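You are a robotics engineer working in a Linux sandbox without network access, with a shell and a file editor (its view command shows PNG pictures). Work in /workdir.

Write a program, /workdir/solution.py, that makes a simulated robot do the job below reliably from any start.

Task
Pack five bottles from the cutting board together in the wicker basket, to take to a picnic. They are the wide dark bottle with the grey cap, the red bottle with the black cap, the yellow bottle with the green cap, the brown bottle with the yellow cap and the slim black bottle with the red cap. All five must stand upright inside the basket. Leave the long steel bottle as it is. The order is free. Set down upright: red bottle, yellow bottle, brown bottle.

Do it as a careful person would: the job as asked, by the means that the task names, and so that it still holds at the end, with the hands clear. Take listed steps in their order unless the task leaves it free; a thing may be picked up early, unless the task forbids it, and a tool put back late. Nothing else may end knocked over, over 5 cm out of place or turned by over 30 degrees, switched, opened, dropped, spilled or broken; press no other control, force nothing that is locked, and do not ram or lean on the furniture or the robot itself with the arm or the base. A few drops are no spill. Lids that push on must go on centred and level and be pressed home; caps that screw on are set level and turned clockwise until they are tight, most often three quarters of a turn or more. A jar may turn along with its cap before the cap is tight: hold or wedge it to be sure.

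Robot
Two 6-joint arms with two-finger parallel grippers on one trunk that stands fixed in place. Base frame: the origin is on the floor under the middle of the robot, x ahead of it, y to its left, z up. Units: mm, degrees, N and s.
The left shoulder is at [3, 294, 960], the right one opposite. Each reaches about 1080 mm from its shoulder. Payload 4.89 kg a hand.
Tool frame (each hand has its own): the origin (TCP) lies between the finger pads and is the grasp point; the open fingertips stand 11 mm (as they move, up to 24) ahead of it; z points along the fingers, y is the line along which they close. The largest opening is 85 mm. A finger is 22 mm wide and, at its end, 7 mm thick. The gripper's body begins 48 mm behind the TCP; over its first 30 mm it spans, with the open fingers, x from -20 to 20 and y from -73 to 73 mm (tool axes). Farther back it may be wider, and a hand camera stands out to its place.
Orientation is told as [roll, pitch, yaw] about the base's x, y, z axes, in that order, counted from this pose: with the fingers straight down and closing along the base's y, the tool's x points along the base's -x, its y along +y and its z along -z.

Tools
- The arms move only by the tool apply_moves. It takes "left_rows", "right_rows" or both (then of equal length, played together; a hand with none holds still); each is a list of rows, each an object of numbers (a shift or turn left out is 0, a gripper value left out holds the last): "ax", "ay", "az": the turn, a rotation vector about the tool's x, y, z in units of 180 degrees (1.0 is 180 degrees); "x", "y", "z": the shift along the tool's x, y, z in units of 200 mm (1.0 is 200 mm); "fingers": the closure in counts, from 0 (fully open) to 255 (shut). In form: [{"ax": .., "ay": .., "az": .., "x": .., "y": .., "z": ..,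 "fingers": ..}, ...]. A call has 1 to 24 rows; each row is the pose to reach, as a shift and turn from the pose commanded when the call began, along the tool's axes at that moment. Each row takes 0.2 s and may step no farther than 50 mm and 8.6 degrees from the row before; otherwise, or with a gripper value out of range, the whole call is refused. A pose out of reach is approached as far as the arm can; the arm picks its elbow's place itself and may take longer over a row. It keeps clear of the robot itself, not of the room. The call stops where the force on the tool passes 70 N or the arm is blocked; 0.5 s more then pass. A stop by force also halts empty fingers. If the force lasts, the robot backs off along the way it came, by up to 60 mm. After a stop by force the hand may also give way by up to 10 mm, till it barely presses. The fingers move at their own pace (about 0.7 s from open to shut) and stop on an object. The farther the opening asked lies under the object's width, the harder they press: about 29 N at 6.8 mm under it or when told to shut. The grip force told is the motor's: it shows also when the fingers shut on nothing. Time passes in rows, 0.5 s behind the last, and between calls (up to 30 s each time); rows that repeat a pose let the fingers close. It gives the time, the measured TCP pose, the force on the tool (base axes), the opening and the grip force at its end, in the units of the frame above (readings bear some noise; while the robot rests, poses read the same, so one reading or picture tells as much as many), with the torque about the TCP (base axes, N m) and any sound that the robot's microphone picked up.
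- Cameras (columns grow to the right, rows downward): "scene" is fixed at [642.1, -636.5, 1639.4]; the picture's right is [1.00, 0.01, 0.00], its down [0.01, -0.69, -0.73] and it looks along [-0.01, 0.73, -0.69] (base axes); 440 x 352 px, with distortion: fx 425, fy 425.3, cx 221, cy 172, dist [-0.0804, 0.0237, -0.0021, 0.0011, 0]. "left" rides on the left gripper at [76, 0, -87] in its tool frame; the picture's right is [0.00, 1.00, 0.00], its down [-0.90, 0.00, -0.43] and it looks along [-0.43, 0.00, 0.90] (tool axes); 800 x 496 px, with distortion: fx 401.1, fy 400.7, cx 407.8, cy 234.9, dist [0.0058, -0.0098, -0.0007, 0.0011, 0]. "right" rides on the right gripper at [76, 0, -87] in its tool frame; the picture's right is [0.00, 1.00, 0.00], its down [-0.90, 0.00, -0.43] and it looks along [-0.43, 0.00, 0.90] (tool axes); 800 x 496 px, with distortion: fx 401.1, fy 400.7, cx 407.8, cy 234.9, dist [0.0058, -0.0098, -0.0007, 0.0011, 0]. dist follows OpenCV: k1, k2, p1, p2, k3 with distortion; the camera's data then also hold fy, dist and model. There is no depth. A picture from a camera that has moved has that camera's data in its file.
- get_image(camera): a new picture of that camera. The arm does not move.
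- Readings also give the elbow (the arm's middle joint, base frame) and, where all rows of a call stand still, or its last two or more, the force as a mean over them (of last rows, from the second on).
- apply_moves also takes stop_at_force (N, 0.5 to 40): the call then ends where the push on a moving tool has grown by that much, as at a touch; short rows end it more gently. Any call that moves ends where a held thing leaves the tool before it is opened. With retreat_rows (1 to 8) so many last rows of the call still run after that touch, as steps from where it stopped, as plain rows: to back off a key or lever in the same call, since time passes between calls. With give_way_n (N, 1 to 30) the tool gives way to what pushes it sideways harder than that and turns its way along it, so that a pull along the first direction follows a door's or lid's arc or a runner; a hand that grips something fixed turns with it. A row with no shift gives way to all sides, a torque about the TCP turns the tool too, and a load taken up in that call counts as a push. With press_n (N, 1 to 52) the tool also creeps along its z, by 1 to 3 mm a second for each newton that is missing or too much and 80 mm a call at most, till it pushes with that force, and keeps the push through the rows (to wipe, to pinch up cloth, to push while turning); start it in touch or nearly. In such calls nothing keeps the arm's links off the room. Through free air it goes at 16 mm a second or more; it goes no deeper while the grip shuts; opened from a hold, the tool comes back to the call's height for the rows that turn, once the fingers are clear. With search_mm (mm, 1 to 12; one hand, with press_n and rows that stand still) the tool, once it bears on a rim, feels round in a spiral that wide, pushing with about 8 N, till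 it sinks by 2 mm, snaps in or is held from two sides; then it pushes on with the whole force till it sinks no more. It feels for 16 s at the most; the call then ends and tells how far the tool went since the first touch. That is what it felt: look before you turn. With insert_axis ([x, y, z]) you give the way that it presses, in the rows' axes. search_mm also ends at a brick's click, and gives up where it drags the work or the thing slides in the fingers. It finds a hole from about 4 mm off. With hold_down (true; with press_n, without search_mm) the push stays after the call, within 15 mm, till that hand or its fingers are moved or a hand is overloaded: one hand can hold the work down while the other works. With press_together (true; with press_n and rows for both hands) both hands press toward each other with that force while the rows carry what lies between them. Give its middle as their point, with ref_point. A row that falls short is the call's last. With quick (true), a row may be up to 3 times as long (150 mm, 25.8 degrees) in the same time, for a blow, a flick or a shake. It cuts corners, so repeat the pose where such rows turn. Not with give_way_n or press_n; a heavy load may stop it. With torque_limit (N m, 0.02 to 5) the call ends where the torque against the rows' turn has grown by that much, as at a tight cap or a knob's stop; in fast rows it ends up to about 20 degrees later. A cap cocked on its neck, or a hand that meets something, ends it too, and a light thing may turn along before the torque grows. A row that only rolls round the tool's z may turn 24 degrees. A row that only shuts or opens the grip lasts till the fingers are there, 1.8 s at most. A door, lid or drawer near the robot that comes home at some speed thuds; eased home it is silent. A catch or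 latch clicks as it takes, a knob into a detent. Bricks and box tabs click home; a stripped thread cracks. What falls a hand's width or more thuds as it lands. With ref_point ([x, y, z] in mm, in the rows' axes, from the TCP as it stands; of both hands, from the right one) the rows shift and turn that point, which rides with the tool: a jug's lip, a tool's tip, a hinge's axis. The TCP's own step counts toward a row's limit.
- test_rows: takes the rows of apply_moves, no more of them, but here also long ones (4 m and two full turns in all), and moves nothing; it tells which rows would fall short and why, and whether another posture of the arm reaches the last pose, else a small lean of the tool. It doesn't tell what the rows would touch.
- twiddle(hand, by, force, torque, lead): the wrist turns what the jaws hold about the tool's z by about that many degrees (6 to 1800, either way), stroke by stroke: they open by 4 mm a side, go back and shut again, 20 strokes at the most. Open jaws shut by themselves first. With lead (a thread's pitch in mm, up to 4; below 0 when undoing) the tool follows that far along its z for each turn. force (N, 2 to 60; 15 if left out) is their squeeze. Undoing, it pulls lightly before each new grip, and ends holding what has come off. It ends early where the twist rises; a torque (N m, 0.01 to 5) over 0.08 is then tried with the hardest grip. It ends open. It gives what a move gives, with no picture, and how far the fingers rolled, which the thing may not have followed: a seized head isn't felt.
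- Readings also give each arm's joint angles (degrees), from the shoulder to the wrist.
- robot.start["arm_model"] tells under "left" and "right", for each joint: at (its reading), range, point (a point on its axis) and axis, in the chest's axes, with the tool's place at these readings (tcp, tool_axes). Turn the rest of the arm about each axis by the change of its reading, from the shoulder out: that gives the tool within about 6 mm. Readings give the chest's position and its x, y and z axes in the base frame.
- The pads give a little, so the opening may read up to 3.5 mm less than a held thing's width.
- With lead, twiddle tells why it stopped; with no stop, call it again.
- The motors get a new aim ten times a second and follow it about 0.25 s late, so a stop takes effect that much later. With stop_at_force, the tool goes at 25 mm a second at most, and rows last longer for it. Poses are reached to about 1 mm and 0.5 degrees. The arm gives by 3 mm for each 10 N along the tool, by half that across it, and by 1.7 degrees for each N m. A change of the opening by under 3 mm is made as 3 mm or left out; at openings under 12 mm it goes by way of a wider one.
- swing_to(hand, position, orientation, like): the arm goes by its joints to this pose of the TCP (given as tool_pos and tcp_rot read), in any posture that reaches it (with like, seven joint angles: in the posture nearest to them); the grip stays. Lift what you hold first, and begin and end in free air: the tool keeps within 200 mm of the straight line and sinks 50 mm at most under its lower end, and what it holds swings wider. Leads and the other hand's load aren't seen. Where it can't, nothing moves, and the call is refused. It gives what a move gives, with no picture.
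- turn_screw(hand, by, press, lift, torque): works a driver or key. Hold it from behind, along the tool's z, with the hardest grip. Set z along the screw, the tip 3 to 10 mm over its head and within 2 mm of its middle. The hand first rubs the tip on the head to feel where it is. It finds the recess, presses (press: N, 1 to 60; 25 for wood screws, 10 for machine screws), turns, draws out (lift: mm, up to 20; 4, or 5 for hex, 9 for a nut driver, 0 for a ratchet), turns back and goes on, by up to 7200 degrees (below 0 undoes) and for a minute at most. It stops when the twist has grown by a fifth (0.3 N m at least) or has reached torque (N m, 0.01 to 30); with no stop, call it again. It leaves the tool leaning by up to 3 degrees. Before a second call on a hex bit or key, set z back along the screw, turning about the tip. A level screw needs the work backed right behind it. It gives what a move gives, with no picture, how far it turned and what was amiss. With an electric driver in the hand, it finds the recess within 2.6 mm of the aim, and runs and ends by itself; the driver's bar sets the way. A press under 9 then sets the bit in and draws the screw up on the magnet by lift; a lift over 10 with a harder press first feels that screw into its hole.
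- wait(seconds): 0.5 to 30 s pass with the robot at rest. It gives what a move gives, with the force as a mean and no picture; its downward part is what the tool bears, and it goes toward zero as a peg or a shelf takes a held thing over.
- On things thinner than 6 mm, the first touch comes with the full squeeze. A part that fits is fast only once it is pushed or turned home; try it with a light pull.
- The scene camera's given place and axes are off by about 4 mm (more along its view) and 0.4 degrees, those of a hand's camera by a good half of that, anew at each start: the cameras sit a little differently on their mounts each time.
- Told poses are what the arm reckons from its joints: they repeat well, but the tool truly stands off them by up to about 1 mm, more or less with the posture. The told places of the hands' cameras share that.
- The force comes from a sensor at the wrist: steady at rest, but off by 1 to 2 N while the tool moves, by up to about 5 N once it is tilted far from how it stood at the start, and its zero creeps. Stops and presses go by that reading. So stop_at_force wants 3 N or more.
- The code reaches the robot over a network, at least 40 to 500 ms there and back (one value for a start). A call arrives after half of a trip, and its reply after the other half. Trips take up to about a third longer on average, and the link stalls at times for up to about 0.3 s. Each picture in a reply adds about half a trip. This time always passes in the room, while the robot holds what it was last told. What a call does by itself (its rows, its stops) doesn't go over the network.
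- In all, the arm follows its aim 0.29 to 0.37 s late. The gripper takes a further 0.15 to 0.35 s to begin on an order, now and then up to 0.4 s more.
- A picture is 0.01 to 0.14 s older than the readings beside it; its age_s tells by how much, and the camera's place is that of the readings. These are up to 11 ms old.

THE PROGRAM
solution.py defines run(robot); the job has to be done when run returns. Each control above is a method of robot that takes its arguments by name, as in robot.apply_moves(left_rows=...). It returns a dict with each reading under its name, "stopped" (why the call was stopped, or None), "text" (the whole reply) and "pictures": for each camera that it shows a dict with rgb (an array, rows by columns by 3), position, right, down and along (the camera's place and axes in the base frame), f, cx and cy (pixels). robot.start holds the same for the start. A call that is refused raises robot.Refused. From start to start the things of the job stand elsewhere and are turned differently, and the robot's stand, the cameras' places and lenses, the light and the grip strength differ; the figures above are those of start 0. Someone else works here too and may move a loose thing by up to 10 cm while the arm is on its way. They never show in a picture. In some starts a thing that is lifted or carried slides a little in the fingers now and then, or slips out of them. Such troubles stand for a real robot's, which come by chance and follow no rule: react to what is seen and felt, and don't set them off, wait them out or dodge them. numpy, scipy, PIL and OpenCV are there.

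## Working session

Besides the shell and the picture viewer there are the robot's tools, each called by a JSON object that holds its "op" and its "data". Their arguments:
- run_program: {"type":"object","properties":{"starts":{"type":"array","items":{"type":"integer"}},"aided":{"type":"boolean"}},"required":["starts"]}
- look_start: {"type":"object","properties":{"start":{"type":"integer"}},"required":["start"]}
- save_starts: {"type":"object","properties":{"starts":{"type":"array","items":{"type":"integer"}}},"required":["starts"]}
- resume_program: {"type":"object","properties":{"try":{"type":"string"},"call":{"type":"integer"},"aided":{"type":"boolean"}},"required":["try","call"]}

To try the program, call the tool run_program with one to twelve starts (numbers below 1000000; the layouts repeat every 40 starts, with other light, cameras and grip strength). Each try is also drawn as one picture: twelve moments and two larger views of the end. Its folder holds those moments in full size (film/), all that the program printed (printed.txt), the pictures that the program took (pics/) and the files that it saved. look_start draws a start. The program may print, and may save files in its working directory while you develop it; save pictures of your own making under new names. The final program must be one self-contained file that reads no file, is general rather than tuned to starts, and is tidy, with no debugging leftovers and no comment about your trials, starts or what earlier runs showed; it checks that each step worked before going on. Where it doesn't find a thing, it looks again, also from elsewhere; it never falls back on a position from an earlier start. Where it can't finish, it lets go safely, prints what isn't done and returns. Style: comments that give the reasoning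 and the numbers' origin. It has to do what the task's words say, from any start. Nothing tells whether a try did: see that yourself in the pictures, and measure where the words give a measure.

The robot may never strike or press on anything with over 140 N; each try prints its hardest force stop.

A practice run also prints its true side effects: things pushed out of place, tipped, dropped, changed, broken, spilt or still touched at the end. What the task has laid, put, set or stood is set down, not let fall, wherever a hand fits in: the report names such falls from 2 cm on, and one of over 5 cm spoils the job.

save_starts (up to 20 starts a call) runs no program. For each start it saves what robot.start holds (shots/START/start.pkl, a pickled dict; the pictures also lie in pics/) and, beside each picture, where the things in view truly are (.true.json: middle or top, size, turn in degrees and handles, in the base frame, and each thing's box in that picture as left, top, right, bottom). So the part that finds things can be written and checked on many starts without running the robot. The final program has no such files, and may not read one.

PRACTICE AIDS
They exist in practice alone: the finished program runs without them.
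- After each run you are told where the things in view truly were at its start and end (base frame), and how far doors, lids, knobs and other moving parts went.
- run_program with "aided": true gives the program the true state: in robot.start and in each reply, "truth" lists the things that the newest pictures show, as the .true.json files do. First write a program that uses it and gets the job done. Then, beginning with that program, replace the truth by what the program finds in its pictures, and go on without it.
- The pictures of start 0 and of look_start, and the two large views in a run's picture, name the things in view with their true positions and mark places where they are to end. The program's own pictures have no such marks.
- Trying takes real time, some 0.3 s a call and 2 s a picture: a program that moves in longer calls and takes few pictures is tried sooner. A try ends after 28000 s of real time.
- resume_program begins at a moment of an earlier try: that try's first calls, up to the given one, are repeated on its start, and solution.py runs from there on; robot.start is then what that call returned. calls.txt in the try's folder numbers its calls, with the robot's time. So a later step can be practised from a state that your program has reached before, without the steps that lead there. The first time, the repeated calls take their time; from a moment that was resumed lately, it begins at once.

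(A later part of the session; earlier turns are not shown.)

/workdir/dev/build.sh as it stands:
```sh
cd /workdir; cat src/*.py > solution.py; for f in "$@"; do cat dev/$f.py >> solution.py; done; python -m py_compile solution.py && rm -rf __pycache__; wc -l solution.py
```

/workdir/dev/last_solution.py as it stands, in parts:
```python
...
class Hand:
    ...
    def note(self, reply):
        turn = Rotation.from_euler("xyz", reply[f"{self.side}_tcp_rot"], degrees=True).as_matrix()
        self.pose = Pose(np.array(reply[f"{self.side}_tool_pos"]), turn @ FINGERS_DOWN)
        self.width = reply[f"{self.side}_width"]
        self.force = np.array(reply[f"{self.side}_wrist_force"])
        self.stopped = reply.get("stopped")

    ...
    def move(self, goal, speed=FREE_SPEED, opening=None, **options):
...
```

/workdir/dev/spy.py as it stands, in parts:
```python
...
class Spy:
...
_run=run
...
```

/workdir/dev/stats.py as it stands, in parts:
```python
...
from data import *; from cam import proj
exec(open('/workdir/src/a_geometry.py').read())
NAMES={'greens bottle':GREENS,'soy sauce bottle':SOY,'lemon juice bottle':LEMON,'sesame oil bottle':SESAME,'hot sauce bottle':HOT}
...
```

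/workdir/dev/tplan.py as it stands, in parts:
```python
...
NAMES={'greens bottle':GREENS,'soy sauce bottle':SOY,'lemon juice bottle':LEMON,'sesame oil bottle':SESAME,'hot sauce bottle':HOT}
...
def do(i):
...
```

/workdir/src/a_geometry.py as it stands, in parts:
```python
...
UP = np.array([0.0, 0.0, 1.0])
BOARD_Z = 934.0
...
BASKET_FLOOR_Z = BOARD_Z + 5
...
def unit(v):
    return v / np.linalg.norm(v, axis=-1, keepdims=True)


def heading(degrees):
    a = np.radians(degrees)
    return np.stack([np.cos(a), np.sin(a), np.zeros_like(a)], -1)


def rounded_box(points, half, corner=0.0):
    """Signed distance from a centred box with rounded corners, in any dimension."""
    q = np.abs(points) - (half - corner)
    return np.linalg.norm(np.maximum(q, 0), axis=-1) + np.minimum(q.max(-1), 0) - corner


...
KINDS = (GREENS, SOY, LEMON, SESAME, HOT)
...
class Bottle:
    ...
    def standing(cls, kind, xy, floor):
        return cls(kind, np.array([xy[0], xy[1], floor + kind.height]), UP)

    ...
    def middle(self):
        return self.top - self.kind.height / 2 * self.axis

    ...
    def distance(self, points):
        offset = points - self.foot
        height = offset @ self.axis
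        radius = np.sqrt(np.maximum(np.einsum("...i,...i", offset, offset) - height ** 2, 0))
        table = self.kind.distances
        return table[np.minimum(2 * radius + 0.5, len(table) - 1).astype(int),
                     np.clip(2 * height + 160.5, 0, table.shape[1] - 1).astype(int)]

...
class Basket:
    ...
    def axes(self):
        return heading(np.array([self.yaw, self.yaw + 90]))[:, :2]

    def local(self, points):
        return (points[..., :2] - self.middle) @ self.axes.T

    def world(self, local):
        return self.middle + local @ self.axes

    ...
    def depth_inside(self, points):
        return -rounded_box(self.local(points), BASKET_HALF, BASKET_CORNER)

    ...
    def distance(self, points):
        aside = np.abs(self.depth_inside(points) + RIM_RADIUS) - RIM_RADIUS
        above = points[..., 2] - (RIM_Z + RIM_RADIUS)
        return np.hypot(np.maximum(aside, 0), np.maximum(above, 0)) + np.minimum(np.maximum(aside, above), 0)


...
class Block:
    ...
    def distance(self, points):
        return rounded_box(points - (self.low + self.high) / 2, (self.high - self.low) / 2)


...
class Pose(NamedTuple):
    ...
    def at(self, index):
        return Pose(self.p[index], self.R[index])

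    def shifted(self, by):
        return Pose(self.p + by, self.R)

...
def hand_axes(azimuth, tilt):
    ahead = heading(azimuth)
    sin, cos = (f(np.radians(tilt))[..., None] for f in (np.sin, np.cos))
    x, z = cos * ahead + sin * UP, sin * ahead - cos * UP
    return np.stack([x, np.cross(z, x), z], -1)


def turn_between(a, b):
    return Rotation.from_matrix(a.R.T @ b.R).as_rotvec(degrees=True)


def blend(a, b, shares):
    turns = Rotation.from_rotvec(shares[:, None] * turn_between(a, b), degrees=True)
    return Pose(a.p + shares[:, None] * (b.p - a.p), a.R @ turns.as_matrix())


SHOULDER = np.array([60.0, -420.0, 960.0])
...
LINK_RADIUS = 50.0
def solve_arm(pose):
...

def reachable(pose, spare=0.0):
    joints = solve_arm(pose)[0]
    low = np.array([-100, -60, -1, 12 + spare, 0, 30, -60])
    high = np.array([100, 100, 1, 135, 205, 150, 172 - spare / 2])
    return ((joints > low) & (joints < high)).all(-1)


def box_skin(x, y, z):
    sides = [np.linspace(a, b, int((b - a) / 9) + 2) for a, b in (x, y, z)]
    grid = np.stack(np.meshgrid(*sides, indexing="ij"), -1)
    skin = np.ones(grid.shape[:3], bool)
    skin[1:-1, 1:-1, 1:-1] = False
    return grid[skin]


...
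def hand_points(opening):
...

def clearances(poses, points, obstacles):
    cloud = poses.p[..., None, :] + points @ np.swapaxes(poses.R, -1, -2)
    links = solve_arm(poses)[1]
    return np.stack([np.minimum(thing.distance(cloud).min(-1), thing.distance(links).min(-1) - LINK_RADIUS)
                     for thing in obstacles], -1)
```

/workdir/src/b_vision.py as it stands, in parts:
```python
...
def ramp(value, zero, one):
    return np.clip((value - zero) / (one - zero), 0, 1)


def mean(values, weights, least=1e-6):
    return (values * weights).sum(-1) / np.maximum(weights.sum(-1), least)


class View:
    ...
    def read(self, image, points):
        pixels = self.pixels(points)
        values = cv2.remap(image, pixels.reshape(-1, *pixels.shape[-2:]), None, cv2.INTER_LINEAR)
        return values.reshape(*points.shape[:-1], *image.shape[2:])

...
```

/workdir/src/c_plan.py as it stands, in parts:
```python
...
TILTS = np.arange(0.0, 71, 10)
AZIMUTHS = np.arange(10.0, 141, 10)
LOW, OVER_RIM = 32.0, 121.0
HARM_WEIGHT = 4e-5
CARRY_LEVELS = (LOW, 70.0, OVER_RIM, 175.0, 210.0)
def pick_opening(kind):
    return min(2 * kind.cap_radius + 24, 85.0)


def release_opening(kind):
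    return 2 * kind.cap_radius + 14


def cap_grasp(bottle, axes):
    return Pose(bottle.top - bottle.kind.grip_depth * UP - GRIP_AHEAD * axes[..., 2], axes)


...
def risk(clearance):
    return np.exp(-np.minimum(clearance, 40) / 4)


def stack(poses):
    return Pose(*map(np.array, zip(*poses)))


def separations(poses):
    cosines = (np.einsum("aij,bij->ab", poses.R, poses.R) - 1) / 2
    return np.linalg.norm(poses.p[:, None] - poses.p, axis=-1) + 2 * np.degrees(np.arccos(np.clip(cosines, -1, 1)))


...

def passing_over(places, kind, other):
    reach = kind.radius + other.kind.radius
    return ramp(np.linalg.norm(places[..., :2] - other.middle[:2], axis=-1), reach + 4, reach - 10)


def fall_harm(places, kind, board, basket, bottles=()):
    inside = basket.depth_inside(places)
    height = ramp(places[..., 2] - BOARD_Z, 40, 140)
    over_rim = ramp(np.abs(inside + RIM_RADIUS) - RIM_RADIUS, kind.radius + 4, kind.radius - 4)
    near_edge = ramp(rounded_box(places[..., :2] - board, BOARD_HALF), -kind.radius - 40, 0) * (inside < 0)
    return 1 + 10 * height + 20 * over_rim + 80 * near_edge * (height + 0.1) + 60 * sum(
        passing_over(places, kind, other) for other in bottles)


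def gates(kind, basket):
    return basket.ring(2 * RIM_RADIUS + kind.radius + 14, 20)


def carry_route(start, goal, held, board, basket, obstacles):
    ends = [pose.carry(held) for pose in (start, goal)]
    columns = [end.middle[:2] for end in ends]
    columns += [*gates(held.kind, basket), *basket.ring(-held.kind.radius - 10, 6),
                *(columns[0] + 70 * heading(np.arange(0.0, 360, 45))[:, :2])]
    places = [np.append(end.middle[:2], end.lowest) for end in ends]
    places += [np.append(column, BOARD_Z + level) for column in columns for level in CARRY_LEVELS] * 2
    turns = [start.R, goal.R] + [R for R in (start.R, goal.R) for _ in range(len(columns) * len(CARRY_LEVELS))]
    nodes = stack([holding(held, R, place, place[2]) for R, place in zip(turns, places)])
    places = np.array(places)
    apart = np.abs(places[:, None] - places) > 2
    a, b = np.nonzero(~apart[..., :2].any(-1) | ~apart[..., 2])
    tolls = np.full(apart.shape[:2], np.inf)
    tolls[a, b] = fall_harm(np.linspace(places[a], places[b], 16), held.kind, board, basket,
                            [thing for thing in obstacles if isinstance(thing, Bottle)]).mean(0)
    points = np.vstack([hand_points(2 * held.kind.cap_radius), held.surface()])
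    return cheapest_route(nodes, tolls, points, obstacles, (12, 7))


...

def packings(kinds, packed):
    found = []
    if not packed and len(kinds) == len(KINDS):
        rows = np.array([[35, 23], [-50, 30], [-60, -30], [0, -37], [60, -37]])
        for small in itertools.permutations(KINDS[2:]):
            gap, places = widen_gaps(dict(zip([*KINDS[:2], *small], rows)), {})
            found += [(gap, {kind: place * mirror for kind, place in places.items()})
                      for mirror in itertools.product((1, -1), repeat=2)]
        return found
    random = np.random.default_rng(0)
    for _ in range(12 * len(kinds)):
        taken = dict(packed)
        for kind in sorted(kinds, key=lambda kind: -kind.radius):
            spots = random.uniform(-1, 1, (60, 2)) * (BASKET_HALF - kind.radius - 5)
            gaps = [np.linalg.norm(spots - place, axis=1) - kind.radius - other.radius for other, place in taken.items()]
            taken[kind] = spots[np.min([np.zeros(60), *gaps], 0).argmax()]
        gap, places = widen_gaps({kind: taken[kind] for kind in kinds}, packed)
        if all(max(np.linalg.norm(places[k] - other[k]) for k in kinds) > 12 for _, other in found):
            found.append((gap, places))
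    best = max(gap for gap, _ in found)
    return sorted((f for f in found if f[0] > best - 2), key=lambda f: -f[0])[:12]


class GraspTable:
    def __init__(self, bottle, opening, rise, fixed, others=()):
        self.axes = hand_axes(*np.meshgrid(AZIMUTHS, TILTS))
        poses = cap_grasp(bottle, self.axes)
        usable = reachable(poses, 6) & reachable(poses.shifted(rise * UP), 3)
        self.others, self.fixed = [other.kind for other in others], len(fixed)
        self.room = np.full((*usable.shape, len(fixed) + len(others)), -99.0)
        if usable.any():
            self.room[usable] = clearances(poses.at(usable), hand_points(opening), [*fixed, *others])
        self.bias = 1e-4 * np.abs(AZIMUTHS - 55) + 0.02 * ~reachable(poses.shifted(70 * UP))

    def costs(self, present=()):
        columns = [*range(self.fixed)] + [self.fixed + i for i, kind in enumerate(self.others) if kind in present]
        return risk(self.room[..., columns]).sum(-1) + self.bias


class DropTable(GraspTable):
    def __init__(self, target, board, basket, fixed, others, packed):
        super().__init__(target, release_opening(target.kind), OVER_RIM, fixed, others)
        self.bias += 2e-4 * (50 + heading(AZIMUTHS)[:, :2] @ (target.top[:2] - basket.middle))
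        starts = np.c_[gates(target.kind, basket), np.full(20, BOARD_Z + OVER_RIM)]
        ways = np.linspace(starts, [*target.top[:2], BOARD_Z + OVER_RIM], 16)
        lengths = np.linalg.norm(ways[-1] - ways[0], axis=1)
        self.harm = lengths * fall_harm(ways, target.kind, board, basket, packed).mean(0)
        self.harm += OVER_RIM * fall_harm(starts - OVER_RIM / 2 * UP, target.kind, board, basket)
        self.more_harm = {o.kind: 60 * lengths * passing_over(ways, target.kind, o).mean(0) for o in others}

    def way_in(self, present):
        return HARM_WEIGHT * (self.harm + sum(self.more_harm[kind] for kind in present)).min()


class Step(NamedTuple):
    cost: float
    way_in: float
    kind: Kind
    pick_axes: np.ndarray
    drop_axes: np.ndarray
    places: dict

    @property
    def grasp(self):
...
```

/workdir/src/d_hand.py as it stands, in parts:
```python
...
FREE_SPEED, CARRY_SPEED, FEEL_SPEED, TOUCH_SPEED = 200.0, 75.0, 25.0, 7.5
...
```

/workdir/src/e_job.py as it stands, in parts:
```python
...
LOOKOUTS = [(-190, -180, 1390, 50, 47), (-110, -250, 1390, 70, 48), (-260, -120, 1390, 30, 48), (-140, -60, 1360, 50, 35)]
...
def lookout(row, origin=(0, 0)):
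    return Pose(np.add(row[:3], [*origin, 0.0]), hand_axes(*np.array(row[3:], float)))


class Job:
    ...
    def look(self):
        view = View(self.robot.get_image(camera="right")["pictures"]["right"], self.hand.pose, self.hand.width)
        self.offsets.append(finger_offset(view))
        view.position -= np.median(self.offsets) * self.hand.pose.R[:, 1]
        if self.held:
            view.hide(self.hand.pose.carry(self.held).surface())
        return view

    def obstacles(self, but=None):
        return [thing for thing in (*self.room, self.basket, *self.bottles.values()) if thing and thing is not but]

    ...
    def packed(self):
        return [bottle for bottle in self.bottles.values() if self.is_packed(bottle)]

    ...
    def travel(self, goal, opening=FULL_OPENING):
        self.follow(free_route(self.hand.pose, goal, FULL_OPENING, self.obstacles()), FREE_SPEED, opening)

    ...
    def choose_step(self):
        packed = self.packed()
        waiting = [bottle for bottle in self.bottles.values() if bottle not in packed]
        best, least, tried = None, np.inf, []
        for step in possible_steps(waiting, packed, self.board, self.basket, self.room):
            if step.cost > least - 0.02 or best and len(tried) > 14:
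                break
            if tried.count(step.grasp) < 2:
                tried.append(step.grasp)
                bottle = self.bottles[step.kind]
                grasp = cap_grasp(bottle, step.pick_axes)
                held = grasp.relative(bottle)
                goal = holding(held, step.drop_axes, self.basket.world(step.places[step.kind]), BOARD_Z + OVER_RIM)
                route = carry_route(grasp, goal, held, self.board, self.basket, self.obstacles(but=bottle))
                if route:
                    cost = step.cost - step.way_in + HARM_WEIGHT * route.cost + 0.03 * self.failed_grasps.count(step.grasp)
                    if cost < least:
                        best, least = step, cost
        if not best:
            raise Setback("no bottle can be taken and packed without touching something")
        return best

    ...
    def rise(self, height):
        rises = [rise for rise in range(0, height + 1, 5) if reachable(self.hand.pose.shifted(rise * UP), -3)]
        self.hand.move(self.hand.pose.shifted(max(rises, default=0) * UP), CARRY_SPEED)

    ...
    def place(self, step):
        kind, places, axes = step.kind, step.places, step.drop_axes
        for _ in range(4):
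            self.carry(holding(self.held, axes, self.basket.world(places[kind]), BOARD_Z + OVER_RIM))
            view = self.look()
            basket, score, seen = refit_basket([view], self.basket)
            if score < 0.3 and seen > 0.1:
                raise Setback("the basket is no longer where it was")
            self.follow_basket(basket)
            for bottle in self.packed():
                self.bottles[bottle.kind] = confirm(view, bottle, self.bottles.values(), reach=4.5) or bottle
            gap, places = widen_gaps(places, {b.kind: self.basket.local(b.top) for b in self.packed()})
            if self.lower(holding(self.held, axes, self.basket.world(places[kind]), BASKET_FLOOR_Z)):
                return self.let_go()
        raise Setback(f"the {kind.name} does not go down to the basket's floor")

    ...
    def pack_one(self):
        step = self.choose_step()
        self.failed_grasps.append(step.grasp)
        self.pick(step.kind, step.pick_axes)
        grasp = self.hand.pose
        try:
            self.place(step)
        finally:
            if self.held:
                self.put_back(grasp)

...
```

```bash
cd /workdir && python - <<'E'
s=open('/workdir/src/a_geometry.py').read()
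a=s.index("def reachable"); b=s.index("def box_skin")
s=s[:a]+'''def reachable(pose, spare=0.0):
    joints = solve_arm(pose)[0]
    low = np.array([-100, -60, -90, 12, -10, 26, -169]) + spare
    high = np.array([100, 100, 90, 138, 208, 154, 171]) - spare * np.array([1, 1, 1, 1, 1, 1, 0.5])
    return ((joints > low) & (joints < high)).all(-1)


'''+s[b:]
s=s.replace('''def blend(a, b, shares):''','''def tilting(a, b):
    normal = np.cross(a, b)
    return Rotation.from_rotvec(unit(normal + 1e-12) * np.arctan2(np.linalg.norm(normal), a @ b)).as_matrix()


def about_z(degrees):
    return np.stack([heading(degrees), heading(degrees + 90), 0 * heading(degrees) + UP], -1)


def blend(a, b, shares):''')
open('/workdir/src/a_geometry.py','w').write(s)

s=open('/workdir/src/c_plan.py').read()
a=s.index("def separations"); b=s.index("def passing_over")
s=s[:a]+'''def separations(a, b, weights=(1, 1, 1)):
    cosines = (np.einsum("aij,bij->ab", a.R, b.R) - 1) / 2
    return np.linalg.norm((a.p[:, None] - b.p) * weights, axis=-1) + 2 * np.degrees(np.arccos(np.clip(cosines, -1, 1)))


def turning_stages(start, goal):
    first, last = solve_arm(stack([start, goal]))[0][:, 6]
    if abs(last - first) < 130:
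        return [start.R, goal.R]
    shares = np.linspace(0, 1, 4)
    unrolled = blend(Pose(start.p, start.R @ about_z(-first)), Pose(goal.p, goal.R @ about_z(-last)), shares)
    return list(unrolled.R @ about_z(first + shares * (last - first)))


class Route(NamedTuple):
    poses: list
    cost: float


def cheapest_route(nodes, tolls, points, obstacles, margins):
    room, lengths, ends = clearances(nodes, points, obstacles), separations(nodes, nodes), nodes.at(slice(2))
    for margin in margins:
        def needed(poses):
            return np.minimum(margin, (room[:2] - 1.5 + 0.05 * separations(poses, ends, (1, 1, 0))[..., None]).min(1))

        @functools.cache
        def is_free(a, b):
            poses = blend(nodes.at(a), nodes.at(b), np.linspace(0, 1, int(lengths[a, b] / 12) + 3)[1:-1])
            return reachable(poses, -4).all() and (clearances(poses, points, obstacles) >= needed(poses)).all()

        usable = reachable(nodes, -3) & (room >= needed(nodes)).all(-1)
        usable[:2] = True
        usable = np.flatnonzero(usable)
        costs = (tolls * (lengths + 1) + 60)[usable][:, usable]
        for _ in range(250):
            totals, following = dijkstra(costs, indices=1, return_predecessors=True)
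            if np.isinf(totals[0]):
                break
            path = [0]
            while path[-1] != 1:
                path.append(following[path[-1]])
            blocked = next((leg for leg in zip(path, path[1:]) if not is_free(*usable[list(leg)])), None)
            if not blocked:
                return Route([nodes.at(i) for i in usable[path[1:]]], totals[0])
            costs[blocked] = costs[blocked[::-1]] = np.inf
    return None


def free_route(start, goal, opening, obstacles):
    nodes = [start, goal]
    for end in (start, goal):
        home = np.degrees(np.arctan2(*(SHOULDER - end.p)[1::-1]))
        backs = [0 * UP] + [far * heading(home + aside) for far in (45, 110) for aside in (0, -45, 45)]
        nodes += [end.shifted(back + rise * UP) for back in backs for rise in (0, 45, 90, 130, 170, 240)]
    highest = max(start.p, goal.p, key=lambda p: p[2])
    nodes += [Pose(highest - drop * UP, R) for R in turning_stages(start, goal) for drop in (0, 100, 170)]
    return cheapest_route(stack(nodes), 1, hand_points(opening), obstacles, (24, 12))


'''+s[b:]
s=s.replace('''    places += [np.append(column, BOARD_Z + level) for column in columns for level in CARRY_LEVELS] * 2
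    turns = [start.R, goal.R] + [R for R in (start.R, goal.R) for _ in range(len(columns) * len(CARRY_LEVELS))]
''','''    turns = [start.R, goal.R]
    for R, column, level in itertools.product(turning_stages(start, goal), columns, CARRY_LEVELS):
        places.append(np.append(column, BOARD_Z + level))
        turns.append(R)
''')
open('/workdir/src/c_plan.py','w').write(s)
E
cat > dev/t1.py <<'E'
import glob
for f in sorted(glob.glob('/workdir/src/*.py')): exec(open(f).read())
np.set_printoptions(precision=1,suppress=True,linewidth=200)
a=Pose(np.array([620,-140,1300.]),hand_axes(np.array(50.),np.array(47.)))
print(solve_arm(a)[0], solve_arm(Pose(a.p,a.R@about_z(np.array(-20.))))[0], len(hand_points(55)))
b=Pose(np.array([700,100,1100.]),hand_axes(np.array(-90.),np.array(-20.)))
for R in turning_stages(a,b): print(solve_arm(Pose(a.p,R))[0])
E
python dev/t1.py
cat > dev/dropper.py <<'E'

# practice harness: lets the n-th bottle go somewhere on its way over the rim, then takes the four lookouts and ends
class Done(Exception): pass
_carry=Job.carry
def carry(j,goal):
    if not hasattr(j,'rng'):
        j.rng=np.random.default_rng(int(abs(j.robot.start['right_tool_pos'][0]*10+j.offsets[0]*1000+j.basket.middle[0]*977))); j.when=j.rng.integers(5)
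    if len(j.packed())<j.when: return _carry(j,goal)
    r=carry_route(j.hand.pose,goal,j.held,j.board,j.basket,j.obstacles()).poses
    k=j.held.kind; want=j.rng.uniform(-k.radius-14,k.radius*0.7)
    for p in r:
        if j.basket.depth_inside(p.carry(j.held).middle)<want: j.hand.move(p,CARRY_SPEED); continue
        n=int(np.linalg.norm(p.p-j.hand.pose.p)/12+np.linalg.norm(turn_between(p,j.hand.pose))/5)+2
        P=blend(j.hand.pose,p,np.linspace(0,1,n)[1:]); rows=[]; after=0
        for i in range(n-1):
            q=P.at(i); sh,tu=(q.p-j.hand.pose.p)@j.hand.pose.R/200,turn_between(j.hand.pose,q)/180
            rows.append(dict(zip(("x","y","z","ax","ay","az"),map(float,[*sh,*tu]))))
            if j.basket.depth_inside(q.carry(j.held).middle)>=want-8 or i==n-2:
                rows[-1]['fingers']=round(255*(1-(2*k.cap_radius+8)/85.3)); after+=1
                if after>1: break
        j.hand.note(j.robot.apply_moves(right_rows=rows[-24:]))
        break
    j.held=None; j.hand.move(j.hand.pose); j.rise(70)
    for row in LOOKOUTS: j.travel(lookout(row,j.board)); j.look()
    j.travel(lookout(LOOKOUTS[0],j.board))
    print('dropped',k.name,'after',j.when,'at',round(want),'call',j.robot.n,[(n,t['centre'],t['tilt']) for n,t in j.robot.T.items() if n in NAMES and (t['tilt']>3 or NAMES[n] is k)])
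    raise Done
Job.carry=carry
def run(robot):
    try: _run(Spy(robot))
    except Done: pass
E
sh dev/build.sh spy dropper; OMP_NUM_THREADS=1 python dev/tplan.py 0 4
```

```text
[  1.3  -3.2   0.   89.8 121.9  56.7 142.2] [  1.3  -3.2   0.   89.8 121.9  56.7 122.2] 1344
[  1.3  -3.2   0.   89.8 121.9  56.7 142.2]
[  2.6   1.5   0.   78.4 103.1  60.1  65.3]
[ 4.3  8.   0.  65.4 85.7 64.8 -9.8]
[  6.4  16.2   0.   50.5  69.   70.1 -83.2]
1166 solution.py
0: bro t20 c43/27 32-32-121-121 H3.2| wid t20 c46/26 32-32-121-121 H3.1| yel t10 c29/18 38-38-38-32-121-121 H3.4 NOROUTE| sli t50 c58/24 32-32-121-121 H3.1| red t10 c35/18 32-32-32-121-121 H3.3| 32s
1: wid t30 c44/32 32-32-121-121 H3.6| red t20 c24/19 32-32-121-121 H2.8| yel t10 c25/16 32-32-32-121-121 H2.7| sli t40 c38/23 32-32-32-121-121-121-121 H4.8| bro t50 c45/14 32-32-121-121 H2.7| 74s
2: bro t50 c21/29 32-32-121-121 H3.4| wid t20 c39/26 32-32-121-121 H3.4| yel t10 c28/18 32-32-32-32-32-121-121-121 H3.5| sli t30 c33/26 32-32-121-121 H2.8| red t20 c32/15 32-32-175-175-121 H4.1| 41s
3: wid t30 c61/31 32-32-121-121 H3.8| bro t20 c28/20 32-32-32-121-121 H2.5| yel t10 c47/18 32-32-121-121 H2.4| sli t30 c60/24 32-32-32-121-121 H3.9| red t50 c31/11 32-32-121-121 H2.8| 20s
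```

```bash
cd /workdir && python - <<'E'
s=open('/workdir/src/c_plan.py').read()
s=s.replace("usable = reachable(poses, 6) & reachable(poses.shifted(rise * UP), 3)","usable = reachable(poses, 6) & reachable(poses.shifted(rise * UP), 3) & (solve_arm(poses)[0][..., 6] > 0)")
open('/workdir/src/c_plan.py','w').write(s)
E
sh dev/build.sh spy dropper; OMP_NUM_THREADS=1 timeout 500 python dev/tplan.py 20 32
```

```text
1166 solution.py
20: yel t30 c23/21 32-121-121 H2.5| bro t30 c31/26 121-121 H3.1| sli t30 c45/33 32-32-121-121-121 H3.7| red t60 c44/18 32-32-121-121 H2.6| wid t20 c19/21 32-32-121-121-175-175-121 H7.9| 58s
21: red t30 c27/28 32-32-121-121 H3.0| wid t20 c62/26 32-32-121-121 H3.2| yel t40 c19/17 32-32-121-121-121-121-121 H7.1| sli t40 c49/24 32-32-32-121-121 H3.2| bro t20 c35/14 32-32-175-175-121 H4.1| 31s
22: yel t30 c53/18 32-32-121-121 H3.6| red t30 c21/19 32-32-32-121-121 H3.2| wid t30 c34/20 32-32-121-121-121 H3.7| sli t50 c52/27 32-32-121-121 H2.8| bro t20 c30/16 32-32-32-32-121-121 H3.7| 23s
23: wid t30 c32/31 32-32-121-121 H4.1| yel t30 c42/20 32-32-121-121 H2.5| red t10 c24/14 32-121-121 H2.2| sli t30 c56/25 32-32-121-121 H3.8| bro t50 c24/16 32-32-175-175-121 H4.3| 20s
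24: red t20 c56/26 32-32-121-121 H3.3| wid t20 c44/26 32-32-121-121 H3.1| yel t40 c34/17 32-32-32-121-121-121-121-121 H4.6| sli t40 c64/24 32-32-121-121 H2.9| bro t20 c46/14 32-32-32-121-121-175-175-121 H5.0| 40s
25: yel t30 c49/21 32-32-121-121 H2.5| wid t50 c24/31 32-32-121-121 H4.0| bro t20 c42/16 32-32-121-121 H2.5| sli t30 c45/23 32-32-121-121-121 H4.0| red t10 c25/17 32-32-32-32-121-121-32-32-121 H3.6| 30s
26: red t30 c12/26 32-32-121-121 H3.3| bro t30 c64/25 32-32-121-121-121 H4.1| sli t30 c31/23 32-121-121 H3.0| wid t20 c38/14 32-32-121-121 H3.5| yel t10 c16/14 32-32-32-32-121-121-32-32-121 H3.8| 47s
27: bro t30 c23/29 32-32-121-121 H3.4| wid t20 c60/26 32-32-121-121 H3.1| yel t40 c28/17 32-32-32-32-121-121 H3.5| sli t30 c50/26 32-32-32-32-121-121 H3.1| red t20 c35/15 32-32-32-121-121 H3.3| 23s
28: yel t30 c40/21 32-32-121-121 H2.8| sli t30 c71/33 32-32-121-121-121 H3.8| wid t50 c43/30 32-32-32-121-121 H4.0| bro t20 c32/11 32-32-32-121-121-121 H3.5| red t20 c26/16 32-32-32-32-32-175-175-121 H4.4| 63s
29: bro t30 c59/29 32-32-121-121 H3.3| wid t20 c45/26 32-32-121-121 H3.1| yel t50 c32/17 32-32-121-121 H3.5| red t0 c27/18 32-32-121-121 H3.1| sli t30 c47/25 32-32-121-121-121-121 H4.3| 50s
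30: bro t30 c32/27 32-32-121-121 H3.0| wid t30 c17/21 32-32-121-121 H3.3| red t20 c59/15 32-32-32-175-175-121 H4.1| sli t20 c26/27 32-32-32-32-121-121-121 H3.6|  FAIL no bottle can be taken and packed without touching something [array([923., 195.])]67s
31: red t30 c13/27 32-32-121-121 H3.1| wid t30 c57/19 32-32-121-121 H3.1| yel t40 c51/17 32-32-70-70-121-121-121 H3.7| sli t40 c79/24 32-32-121-121 H2.9| bro t20 c69/14 32-32-175-175-121 H4.4| 22s
```

```bash
cd /workdir && python - <<'E'
s=open('/workdir/src/c_plan.py').read()
s=s.replace("obstacles, (12, 7))","obstacles, (10, 6))")
a=s.index("class GraspTable")
s=s[:a]+'''class GraspTable:
    def __init__(self, bottle, opening, rise, fixed):
        self.axes = hand_axes(*np.meshgrid(AZIMUTHS, TILTS))
        poses = cap_grasp(bottle, self.axes)
        self.usable = reachable(poses, 6) & reachable(poses.shifted(rise * UP), 3) & (solve_arm(poses)[0][..., 6] > 0)
        self.clearance = gauge(poses.at(self.usable), hand_points(opening))
        self.bias = 1e-4 * np.abs(AZIMUTHS - 55) + 0.02 * ~reachable(poses.shifted(70 * UP)) + 1e3 * ~self.usable
        self.fixed = fixed

    def costs(self, others):
        costs = self.bias.copy()
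        costs[self.usable] += sum(risk(self.clearance(thing)) for thing in [*self.fixed, *others])
        return costs


class DropTable(GraspTable):
    def __init__(self, target, board, basket, fixed):
        super().__init__(target, release_opening(target.kind), OVER_RIM, fixed)
        self.bias += 2e-4 * (50 + heading(AZIMUTHS)[:, :2] @ (target.top[:2] - basket.middle))
        starts = np.c_[gates(target.kind, basket), np.full(20, BOARD_Z + OVER_RIM)]
        self.kind, self.ways = target.kind, np.linspace(starts, [*target.top[:2], BOARD_Z + OVER_RIM], 16)
        self.lengths = np.linalg.norm(self.ways[-1] - starts, axis=1)
        self.harm = (OVER_RIM * fall_harm(starts - OVER_RIM / 2 * UP, target.kind, board, basket)
                     + self.lengths * fall_harm(self.ways, target.kind, board, basket).mean(0))

    def way_in(self, packed):
        over = sum(harm_to(other, self.ways, self.kind).mean(0) for other in packed)
        return HARM_WEIGHT * (self.harm + self.lengths * over).min()


class Step(NamedTuple):
    cost: float
    way_in: float
    bottle: Bottle
    pick_axes: np.ndarray
    drop_axes: np.ndarray
    places: dict

    @property
    def grasp(self):
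        return self.bottle.kind, round(self.pick_axes[2, 2], 2)


def possible_steps(waiting, packed, board, basket, fixed):
    picks = {bottle: GraspTable(bottle, pick_opening(bottle.kind), LOW, fixed) for bottle in waiting}
    steps = []
    for gap, places in packings(packed, basket):
        targets = {b: Bottle.standing(b.kind, basket.world(places[b.kind]), BASKET_FLOOR_Z) for b in waiting}
        drops = {bottle: DropTable(target, board, basket, fixed) for bottle, target in targets.items()}

        @functools.cache
        def first_steps(left):
            options = []
            for bottle in left:
                rest, moved = left - {bottle}, [targets[b] for b in waiting if b not in left]
                pick, drop = (table[bottle].costs([*rest, *moved]) for table in (picks, drops))
                way_in = drops[bottle].way_in([*packed, *moved])
                after = min((step.cost for step in first_steps(rest)), default=100 * len(rest) + 10 * risk(gap))
                totals = pick.min(1) + drop.min(1) + 3e-4 * np.abs(TILTS - 30) + way_in + after
                options += [Step(totals[t], way_in, bottle, picks[bottle].axes[t, pick[t].argmin()],
                                 drops[bottle].axes[t, drop[t].argmin()], places)
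                            for t in range(len(TILTS)) if max(pick[t].min(), drop[t].min()) < risk(2)]
            return options

        steps += first_steps(frozenset(waiting))
    return steps
'''
s=s.replace('''def passing_over(places, kind, other):
    reach = kind.radius + other.kind.radius
    return ramp(''','''def harm_to(other, places, kind):
    reach = kind.radius + other.kind.radius
    return 60 * ramp(''')
s=s.replace('''+ 60 * sum(
        passing_over(places, kind, other) for other in bottles)''','''+ sum(
        harm_to(other, places, kind) for other in bottles)''')
s=s.replace('''def packings(kinds, packed):
    found = []
    if not packed and len(kinds) == len(KINDS):
''','''def packings(bottles, basket):
    packed = {bottle.kind: basket.local(bottle.top) for bottle in bottles}
    kinds, found = [kind for kind in KINDS if kind not in packed], []
    if not packed:
''')
s=s.replace("for kind in sorted(kinds, key=lambda kind: -kind.radius):","for kind in kinds:")
open('/workdir/src/c_plan.py','w').write(s)

s=open('/workdir/src/a_geometry.py').read()
a=s.index("def clearances")
s=s[:a]+'''def gauge(poses, points):
    cloud = poses.p[..., None, :] + points @ np.swapaxes(poses.R, -1, -2)
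    links = solve_arm(poses)[1]
    return functools.cache(
        lambda thing: np.minimum(thing.distance(cloud).min(-1), thing.distance(links).min(-1) - LINK_RADIUS))


def clearances(poses, points, obstacles):
    return np.stack(list(map(gauge(poses, points), obstacles)), -1)
'''
open('/workdir/src/a_geometry.py','w').write(s)

s=open('/workdir/src/e_job.py').read()
s=s.replace('''        for step in possible_steps(waiting, packed, self.board, self.basket, self.room):
''','''        steps = possible_steps(waiting, packed, self.board, self.basket, [*self.room, self.basket, *packed])
        for step in sorted(steps, key=lambda step: step.cost):
''')
s=s.replace("                bottle = self.bottles[step.kind]\n                grasp","                bottle = step.bottle\n                grasp").replace("step.places[step.kind]","step.places[bottle.kind]")
s=s.replace("kind, places, axes = step.kind,","kind, places, axes = step.bottle.kind,").replace("self.pick(step.kind,","self.pick(step.bottle.kind,")
open('/workdir/src/e_job.py','w').write(s)
E
sed -i 's/s\.kind/s.bottle.kind/g' dev/tplan.py dev/spy.py
OMP_NUM_THREADS=1 timeout 570 python dev/tplan.py 26 36
```

```text
26: red t30 c12/26 32-32-121-121 H3.3| bro t30 c64/25 32-32-121-121-121 H4.1| sli t30 c31/23 32-121-121 H3.0| wid t20 c38/14 32-32-121-121 H3.5| yel t10 c16/14 32-32-32-32-32-121-121 H2.9| 74s
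27: bro t30 c23/29 32-32-121-121 H3.4| wid t20 c60/26 32-32-121-121 H3.1| yel t40 c28/17 32-32-32-32-121-121 H3.4| sli t30 c50/26 32-32-32-121-121 H3.0| red t20 c35/15 32-32-32-121-121 H3.3| 32s
28: yel t30 c40/21 32-32-121-121 H2.8| sli t30 c71/33 32-32-121-121-121 H3.8| wid t50 c43/30 32-32-32-121-121 H4.0| bro t10 c42/12 32-32-32-32-32-121-121 H2.6| red t30 c42/15 32-32-32-32-121-121-175-121 H4.1| 86s
29: bro t30 c59/29 32-32-121-121 H3.3| wid t20 c45/26 32-32-121-121 H3.1| yel t50 c32/17 32-32-121-121 H3.5| red t0 c27/18 32-32-121-121 H3.1| sli t30 c47/25 32-32-32-32-121-121 H3.2| 60s
30: bro t30 c32/26 32-32-121-121 H3.0| red t40 c20/26 32-32-121-121 H3.1| yel t60 c17/18 32-32-70-70-121-121-121 H3.6| wid t30 c52/15 32-32-121-121-121 H3.9| sli t30 c42/26 32-32-121-121 H2.9| 51s
31: wid t30 c44/32 32-32-121-121 H3.1| red t40 c52/18 32-32-121-121-121 H3.5| yel t40 c51/17 32-32-70-121-121-121 H3.6| sli t40 c79/24 32-32-121-121 H2.9| bro t20 c69/16 32-32-121-121-121 H3.0| 46s
32: red t30 c21/27 32-32-121-121 H3.2| wid t20 c36/26 32-32-121-121 H3.1| bro t20 c27/14 32-32-121-121-121 H2.8| yel t20 c45/18 32-32-32-32-32-121-121-121 H3.6| sli t40 c67/25 32-32-121-121 H2.8| 74s
33: red t30 c21/27 32-32-121-121 H3.2| wid t20 c36/26 32-32-121-121 H3.1| bro t20 c27/14 32-32-121-121-121 H2.8| yel t20 c45/18 32-32-32-32-32-121-121-121 H3.6| sli t40 c67/25 32-32-121-121 H2.8| 76s
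34: red t50 c24/26 32-32-32-32-121-121 H3.0| yel t50 c12/16 32-32-32-121-121-121 H4.1| sli t30 c69/25 32-32-121-121-121 H3.7| wid t10 c45/20 32-32-121-121-121 H3.8| bro t20 c52/16 32-32-121-121 H2.5| 137s
35: red t30 c31/25 32-121-121-121 H2.6| yel t50 c23/19 32-32-121-121 H3.1| wid t60 c26/16 70-70-70-32-32-121-121-121 H5.7| bro t20 c53/16 32-32-121-121-175-175-175-121 H7.0| sli t40 c60/25 32-32-32-121-121 H3.0| 64s
```

```bash
cd /workdir && cat > dev/t2.py <<'E'
import cProfile,pstats
exec(open('/workdir/dev/tplan.py').read().split("if __name__")[0])
cProfile.run('print(do(34))','/tmp/p'); pstats.Stats('/tmp/p').sort_stats('cumtime').print_stats(22)
E
OMP_NUM_THREADS=1 python dev/t2.py | cut -c1-150 | grep -v "^$"
```

```text
34: red t50 c24/26 32-32-32-32-121-121 H3.0| yel t50 c12/16 32-32-32-121-121-121 H4.1| sli t30 c69/25 32-32-121-121-121 H3.7| wid t10 c45/20 32-32-121
Fri Jan  1 08:56:27 2027    /tmp/p
         20204410 function calls (20189457 primitive calls) in 134.923 seconds
   Ordered by: cumulative time
   List reduced from 494 to 22 due to restriction <22>
   ncalls  tottime  percall  cumtime  percall filename:lineno(function)
        1    0.000    0.000  134.944  134.944 {built-in method builtins.exec}
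        1    0.000    0.000  134.944  134.944 <string>:1(<module>)
        1    0.002    0.002  134.944  134.944 <string>:22(do)
        5    0.001    0.000  120.949   24.190 <string>:96(choose_step)
       23    0.079    0.003  118.743    5.163 <string>:114(carry_route)
       38    1.526    0.040  116.716    3.071 <string>:56(cheapest_route)
    84362    0.366    0.000  103.765    0.001 <string>:280(<lambda>)
     8121    0.181    0.000   98.466    0.012 <string>:283(clearances)
    13801    0.209    0.000   95.923    0.007 <string>:78(<genexpr>)
     6915    0.012    0.000   95.916    0.014 {built-in method builtins.next}
     8073    0.143    0.000   95.714    0.012 <string>:62(is_free)
   144555   11.517    0.000   74.873    0.001 <string>:34(rounded_box)
    83090    5.482    0.000   66.981    0.001 <string>:152(distance)
   750569   61.792    0.000   61.792    0.000 {method 'reduce' of 'numpy.ufunc' objects}
   144555    0.081    0.000   42.995    0.000 {method 'max' of 'numpy.ndarray' objects}
    69016   12.747    0.000   18.828    0.000 <string>:95(distance)
    16618    2.287    0.000   16.901    0.001 <string>:141(distance)
    17048    0.080    0.000   15.616    0.001 <string>:131(depth_inside)
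        5    0.010    0.002   14.853    2.971 <string>:224(possible_steps)
7555/7529    0.058    0.000   11.395    0.002 {built-in method builtins.sum}
```

```bash
cd /workdir && python - <<'E'
s=open('/workdir/src/a_geometry.py').read()
s=s.replace('''    q = np.abs(points) - (half - corner)
    return np.linalg.norm(np.maximum(q, 0), axis=-1) + np.minimum(q.max(-1), 0) - corner
''','''    beyond = [np.abs(points[..., i] - middle[i]) - (half[i] - corner) for i in range(len(half))]
    outside = np.sqrt(sum(np.maximum(b, 0) ** 2 for b in beyond))
    return outside + np.minimum(functools.reduce(np.maximum, beyond), 0) - corner
''').replace("def rounded_box(points, half, corner=0.0):","def rounded_box(points, half, corner=0.0, middle=(0, 0, 0)):")
s=s.replace("rounded_box(points - (self.low + self.high) / 2, (self.high - self.low) / 2)","rounded_box(points, (self.high - self.low) / 2, middle=(self.low + self.high) / 2)")
open('/workdir/src/a_geometry.py','w').write(s)
E
OMP_NUM_THREADS=1 python dev/t2.py | cut -c1-150 | grep -v "^$" | head -18; sh dev/build.sh spy dropper
```

```text
34: red t50 c24/26 32-32-32-32-121-121 H3.0| yel t50 c12/16 32-32-32-121-121-121 H4.1| sli t30 c69/25 32-32-121-121-121 H3.7| wid t10 c45/20 32-32-121
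Fri Jan  1 08:57:47 2027    /tmp/p
         19564725 function calls (19547464 primitive calls) in 71.109 seconds
   Ordered by: cumulative time
   List reduced from 493 to 22 due to restriction <22>
   ncalls  tottime  percall  cumtime  percall filename:lineno(function)
        1    0.000    0.000   71.132   71.132 {built-in method builtins.exec}
        1    0.000    0.000   71.132   71.132 <string>:1(<module>)
        1    0.002    0.002   71.132   71.132 <string>:22(do)
        5    0.001    0.000   64.609   12.922 <string>:96(choose_step)
       23    0.087    0.004   61.148    2.659 <string>:114(carry_route)
       38    1.625    0.043   59.449    1.564 <string>:56(cheapest_route)
    13801    0.223    0.000   43.187    0.003 <string>:78(<genexpr>)
     6915    0.011    0.000   43.180    0.006 {built-in method builtins.next}
     8073    0.147    0.000   42.964    0.005 <string>:62(is_free)
     8121    0.175    0.000   39.769    0.005 <string>:284(clearances)
    84362    0.340    0.000   38.940    0.000 <string>:281(<lambda>)
    69016   13.658    0.000   20.159    0.000 <string>:96(distance)
1169 solution.py
```

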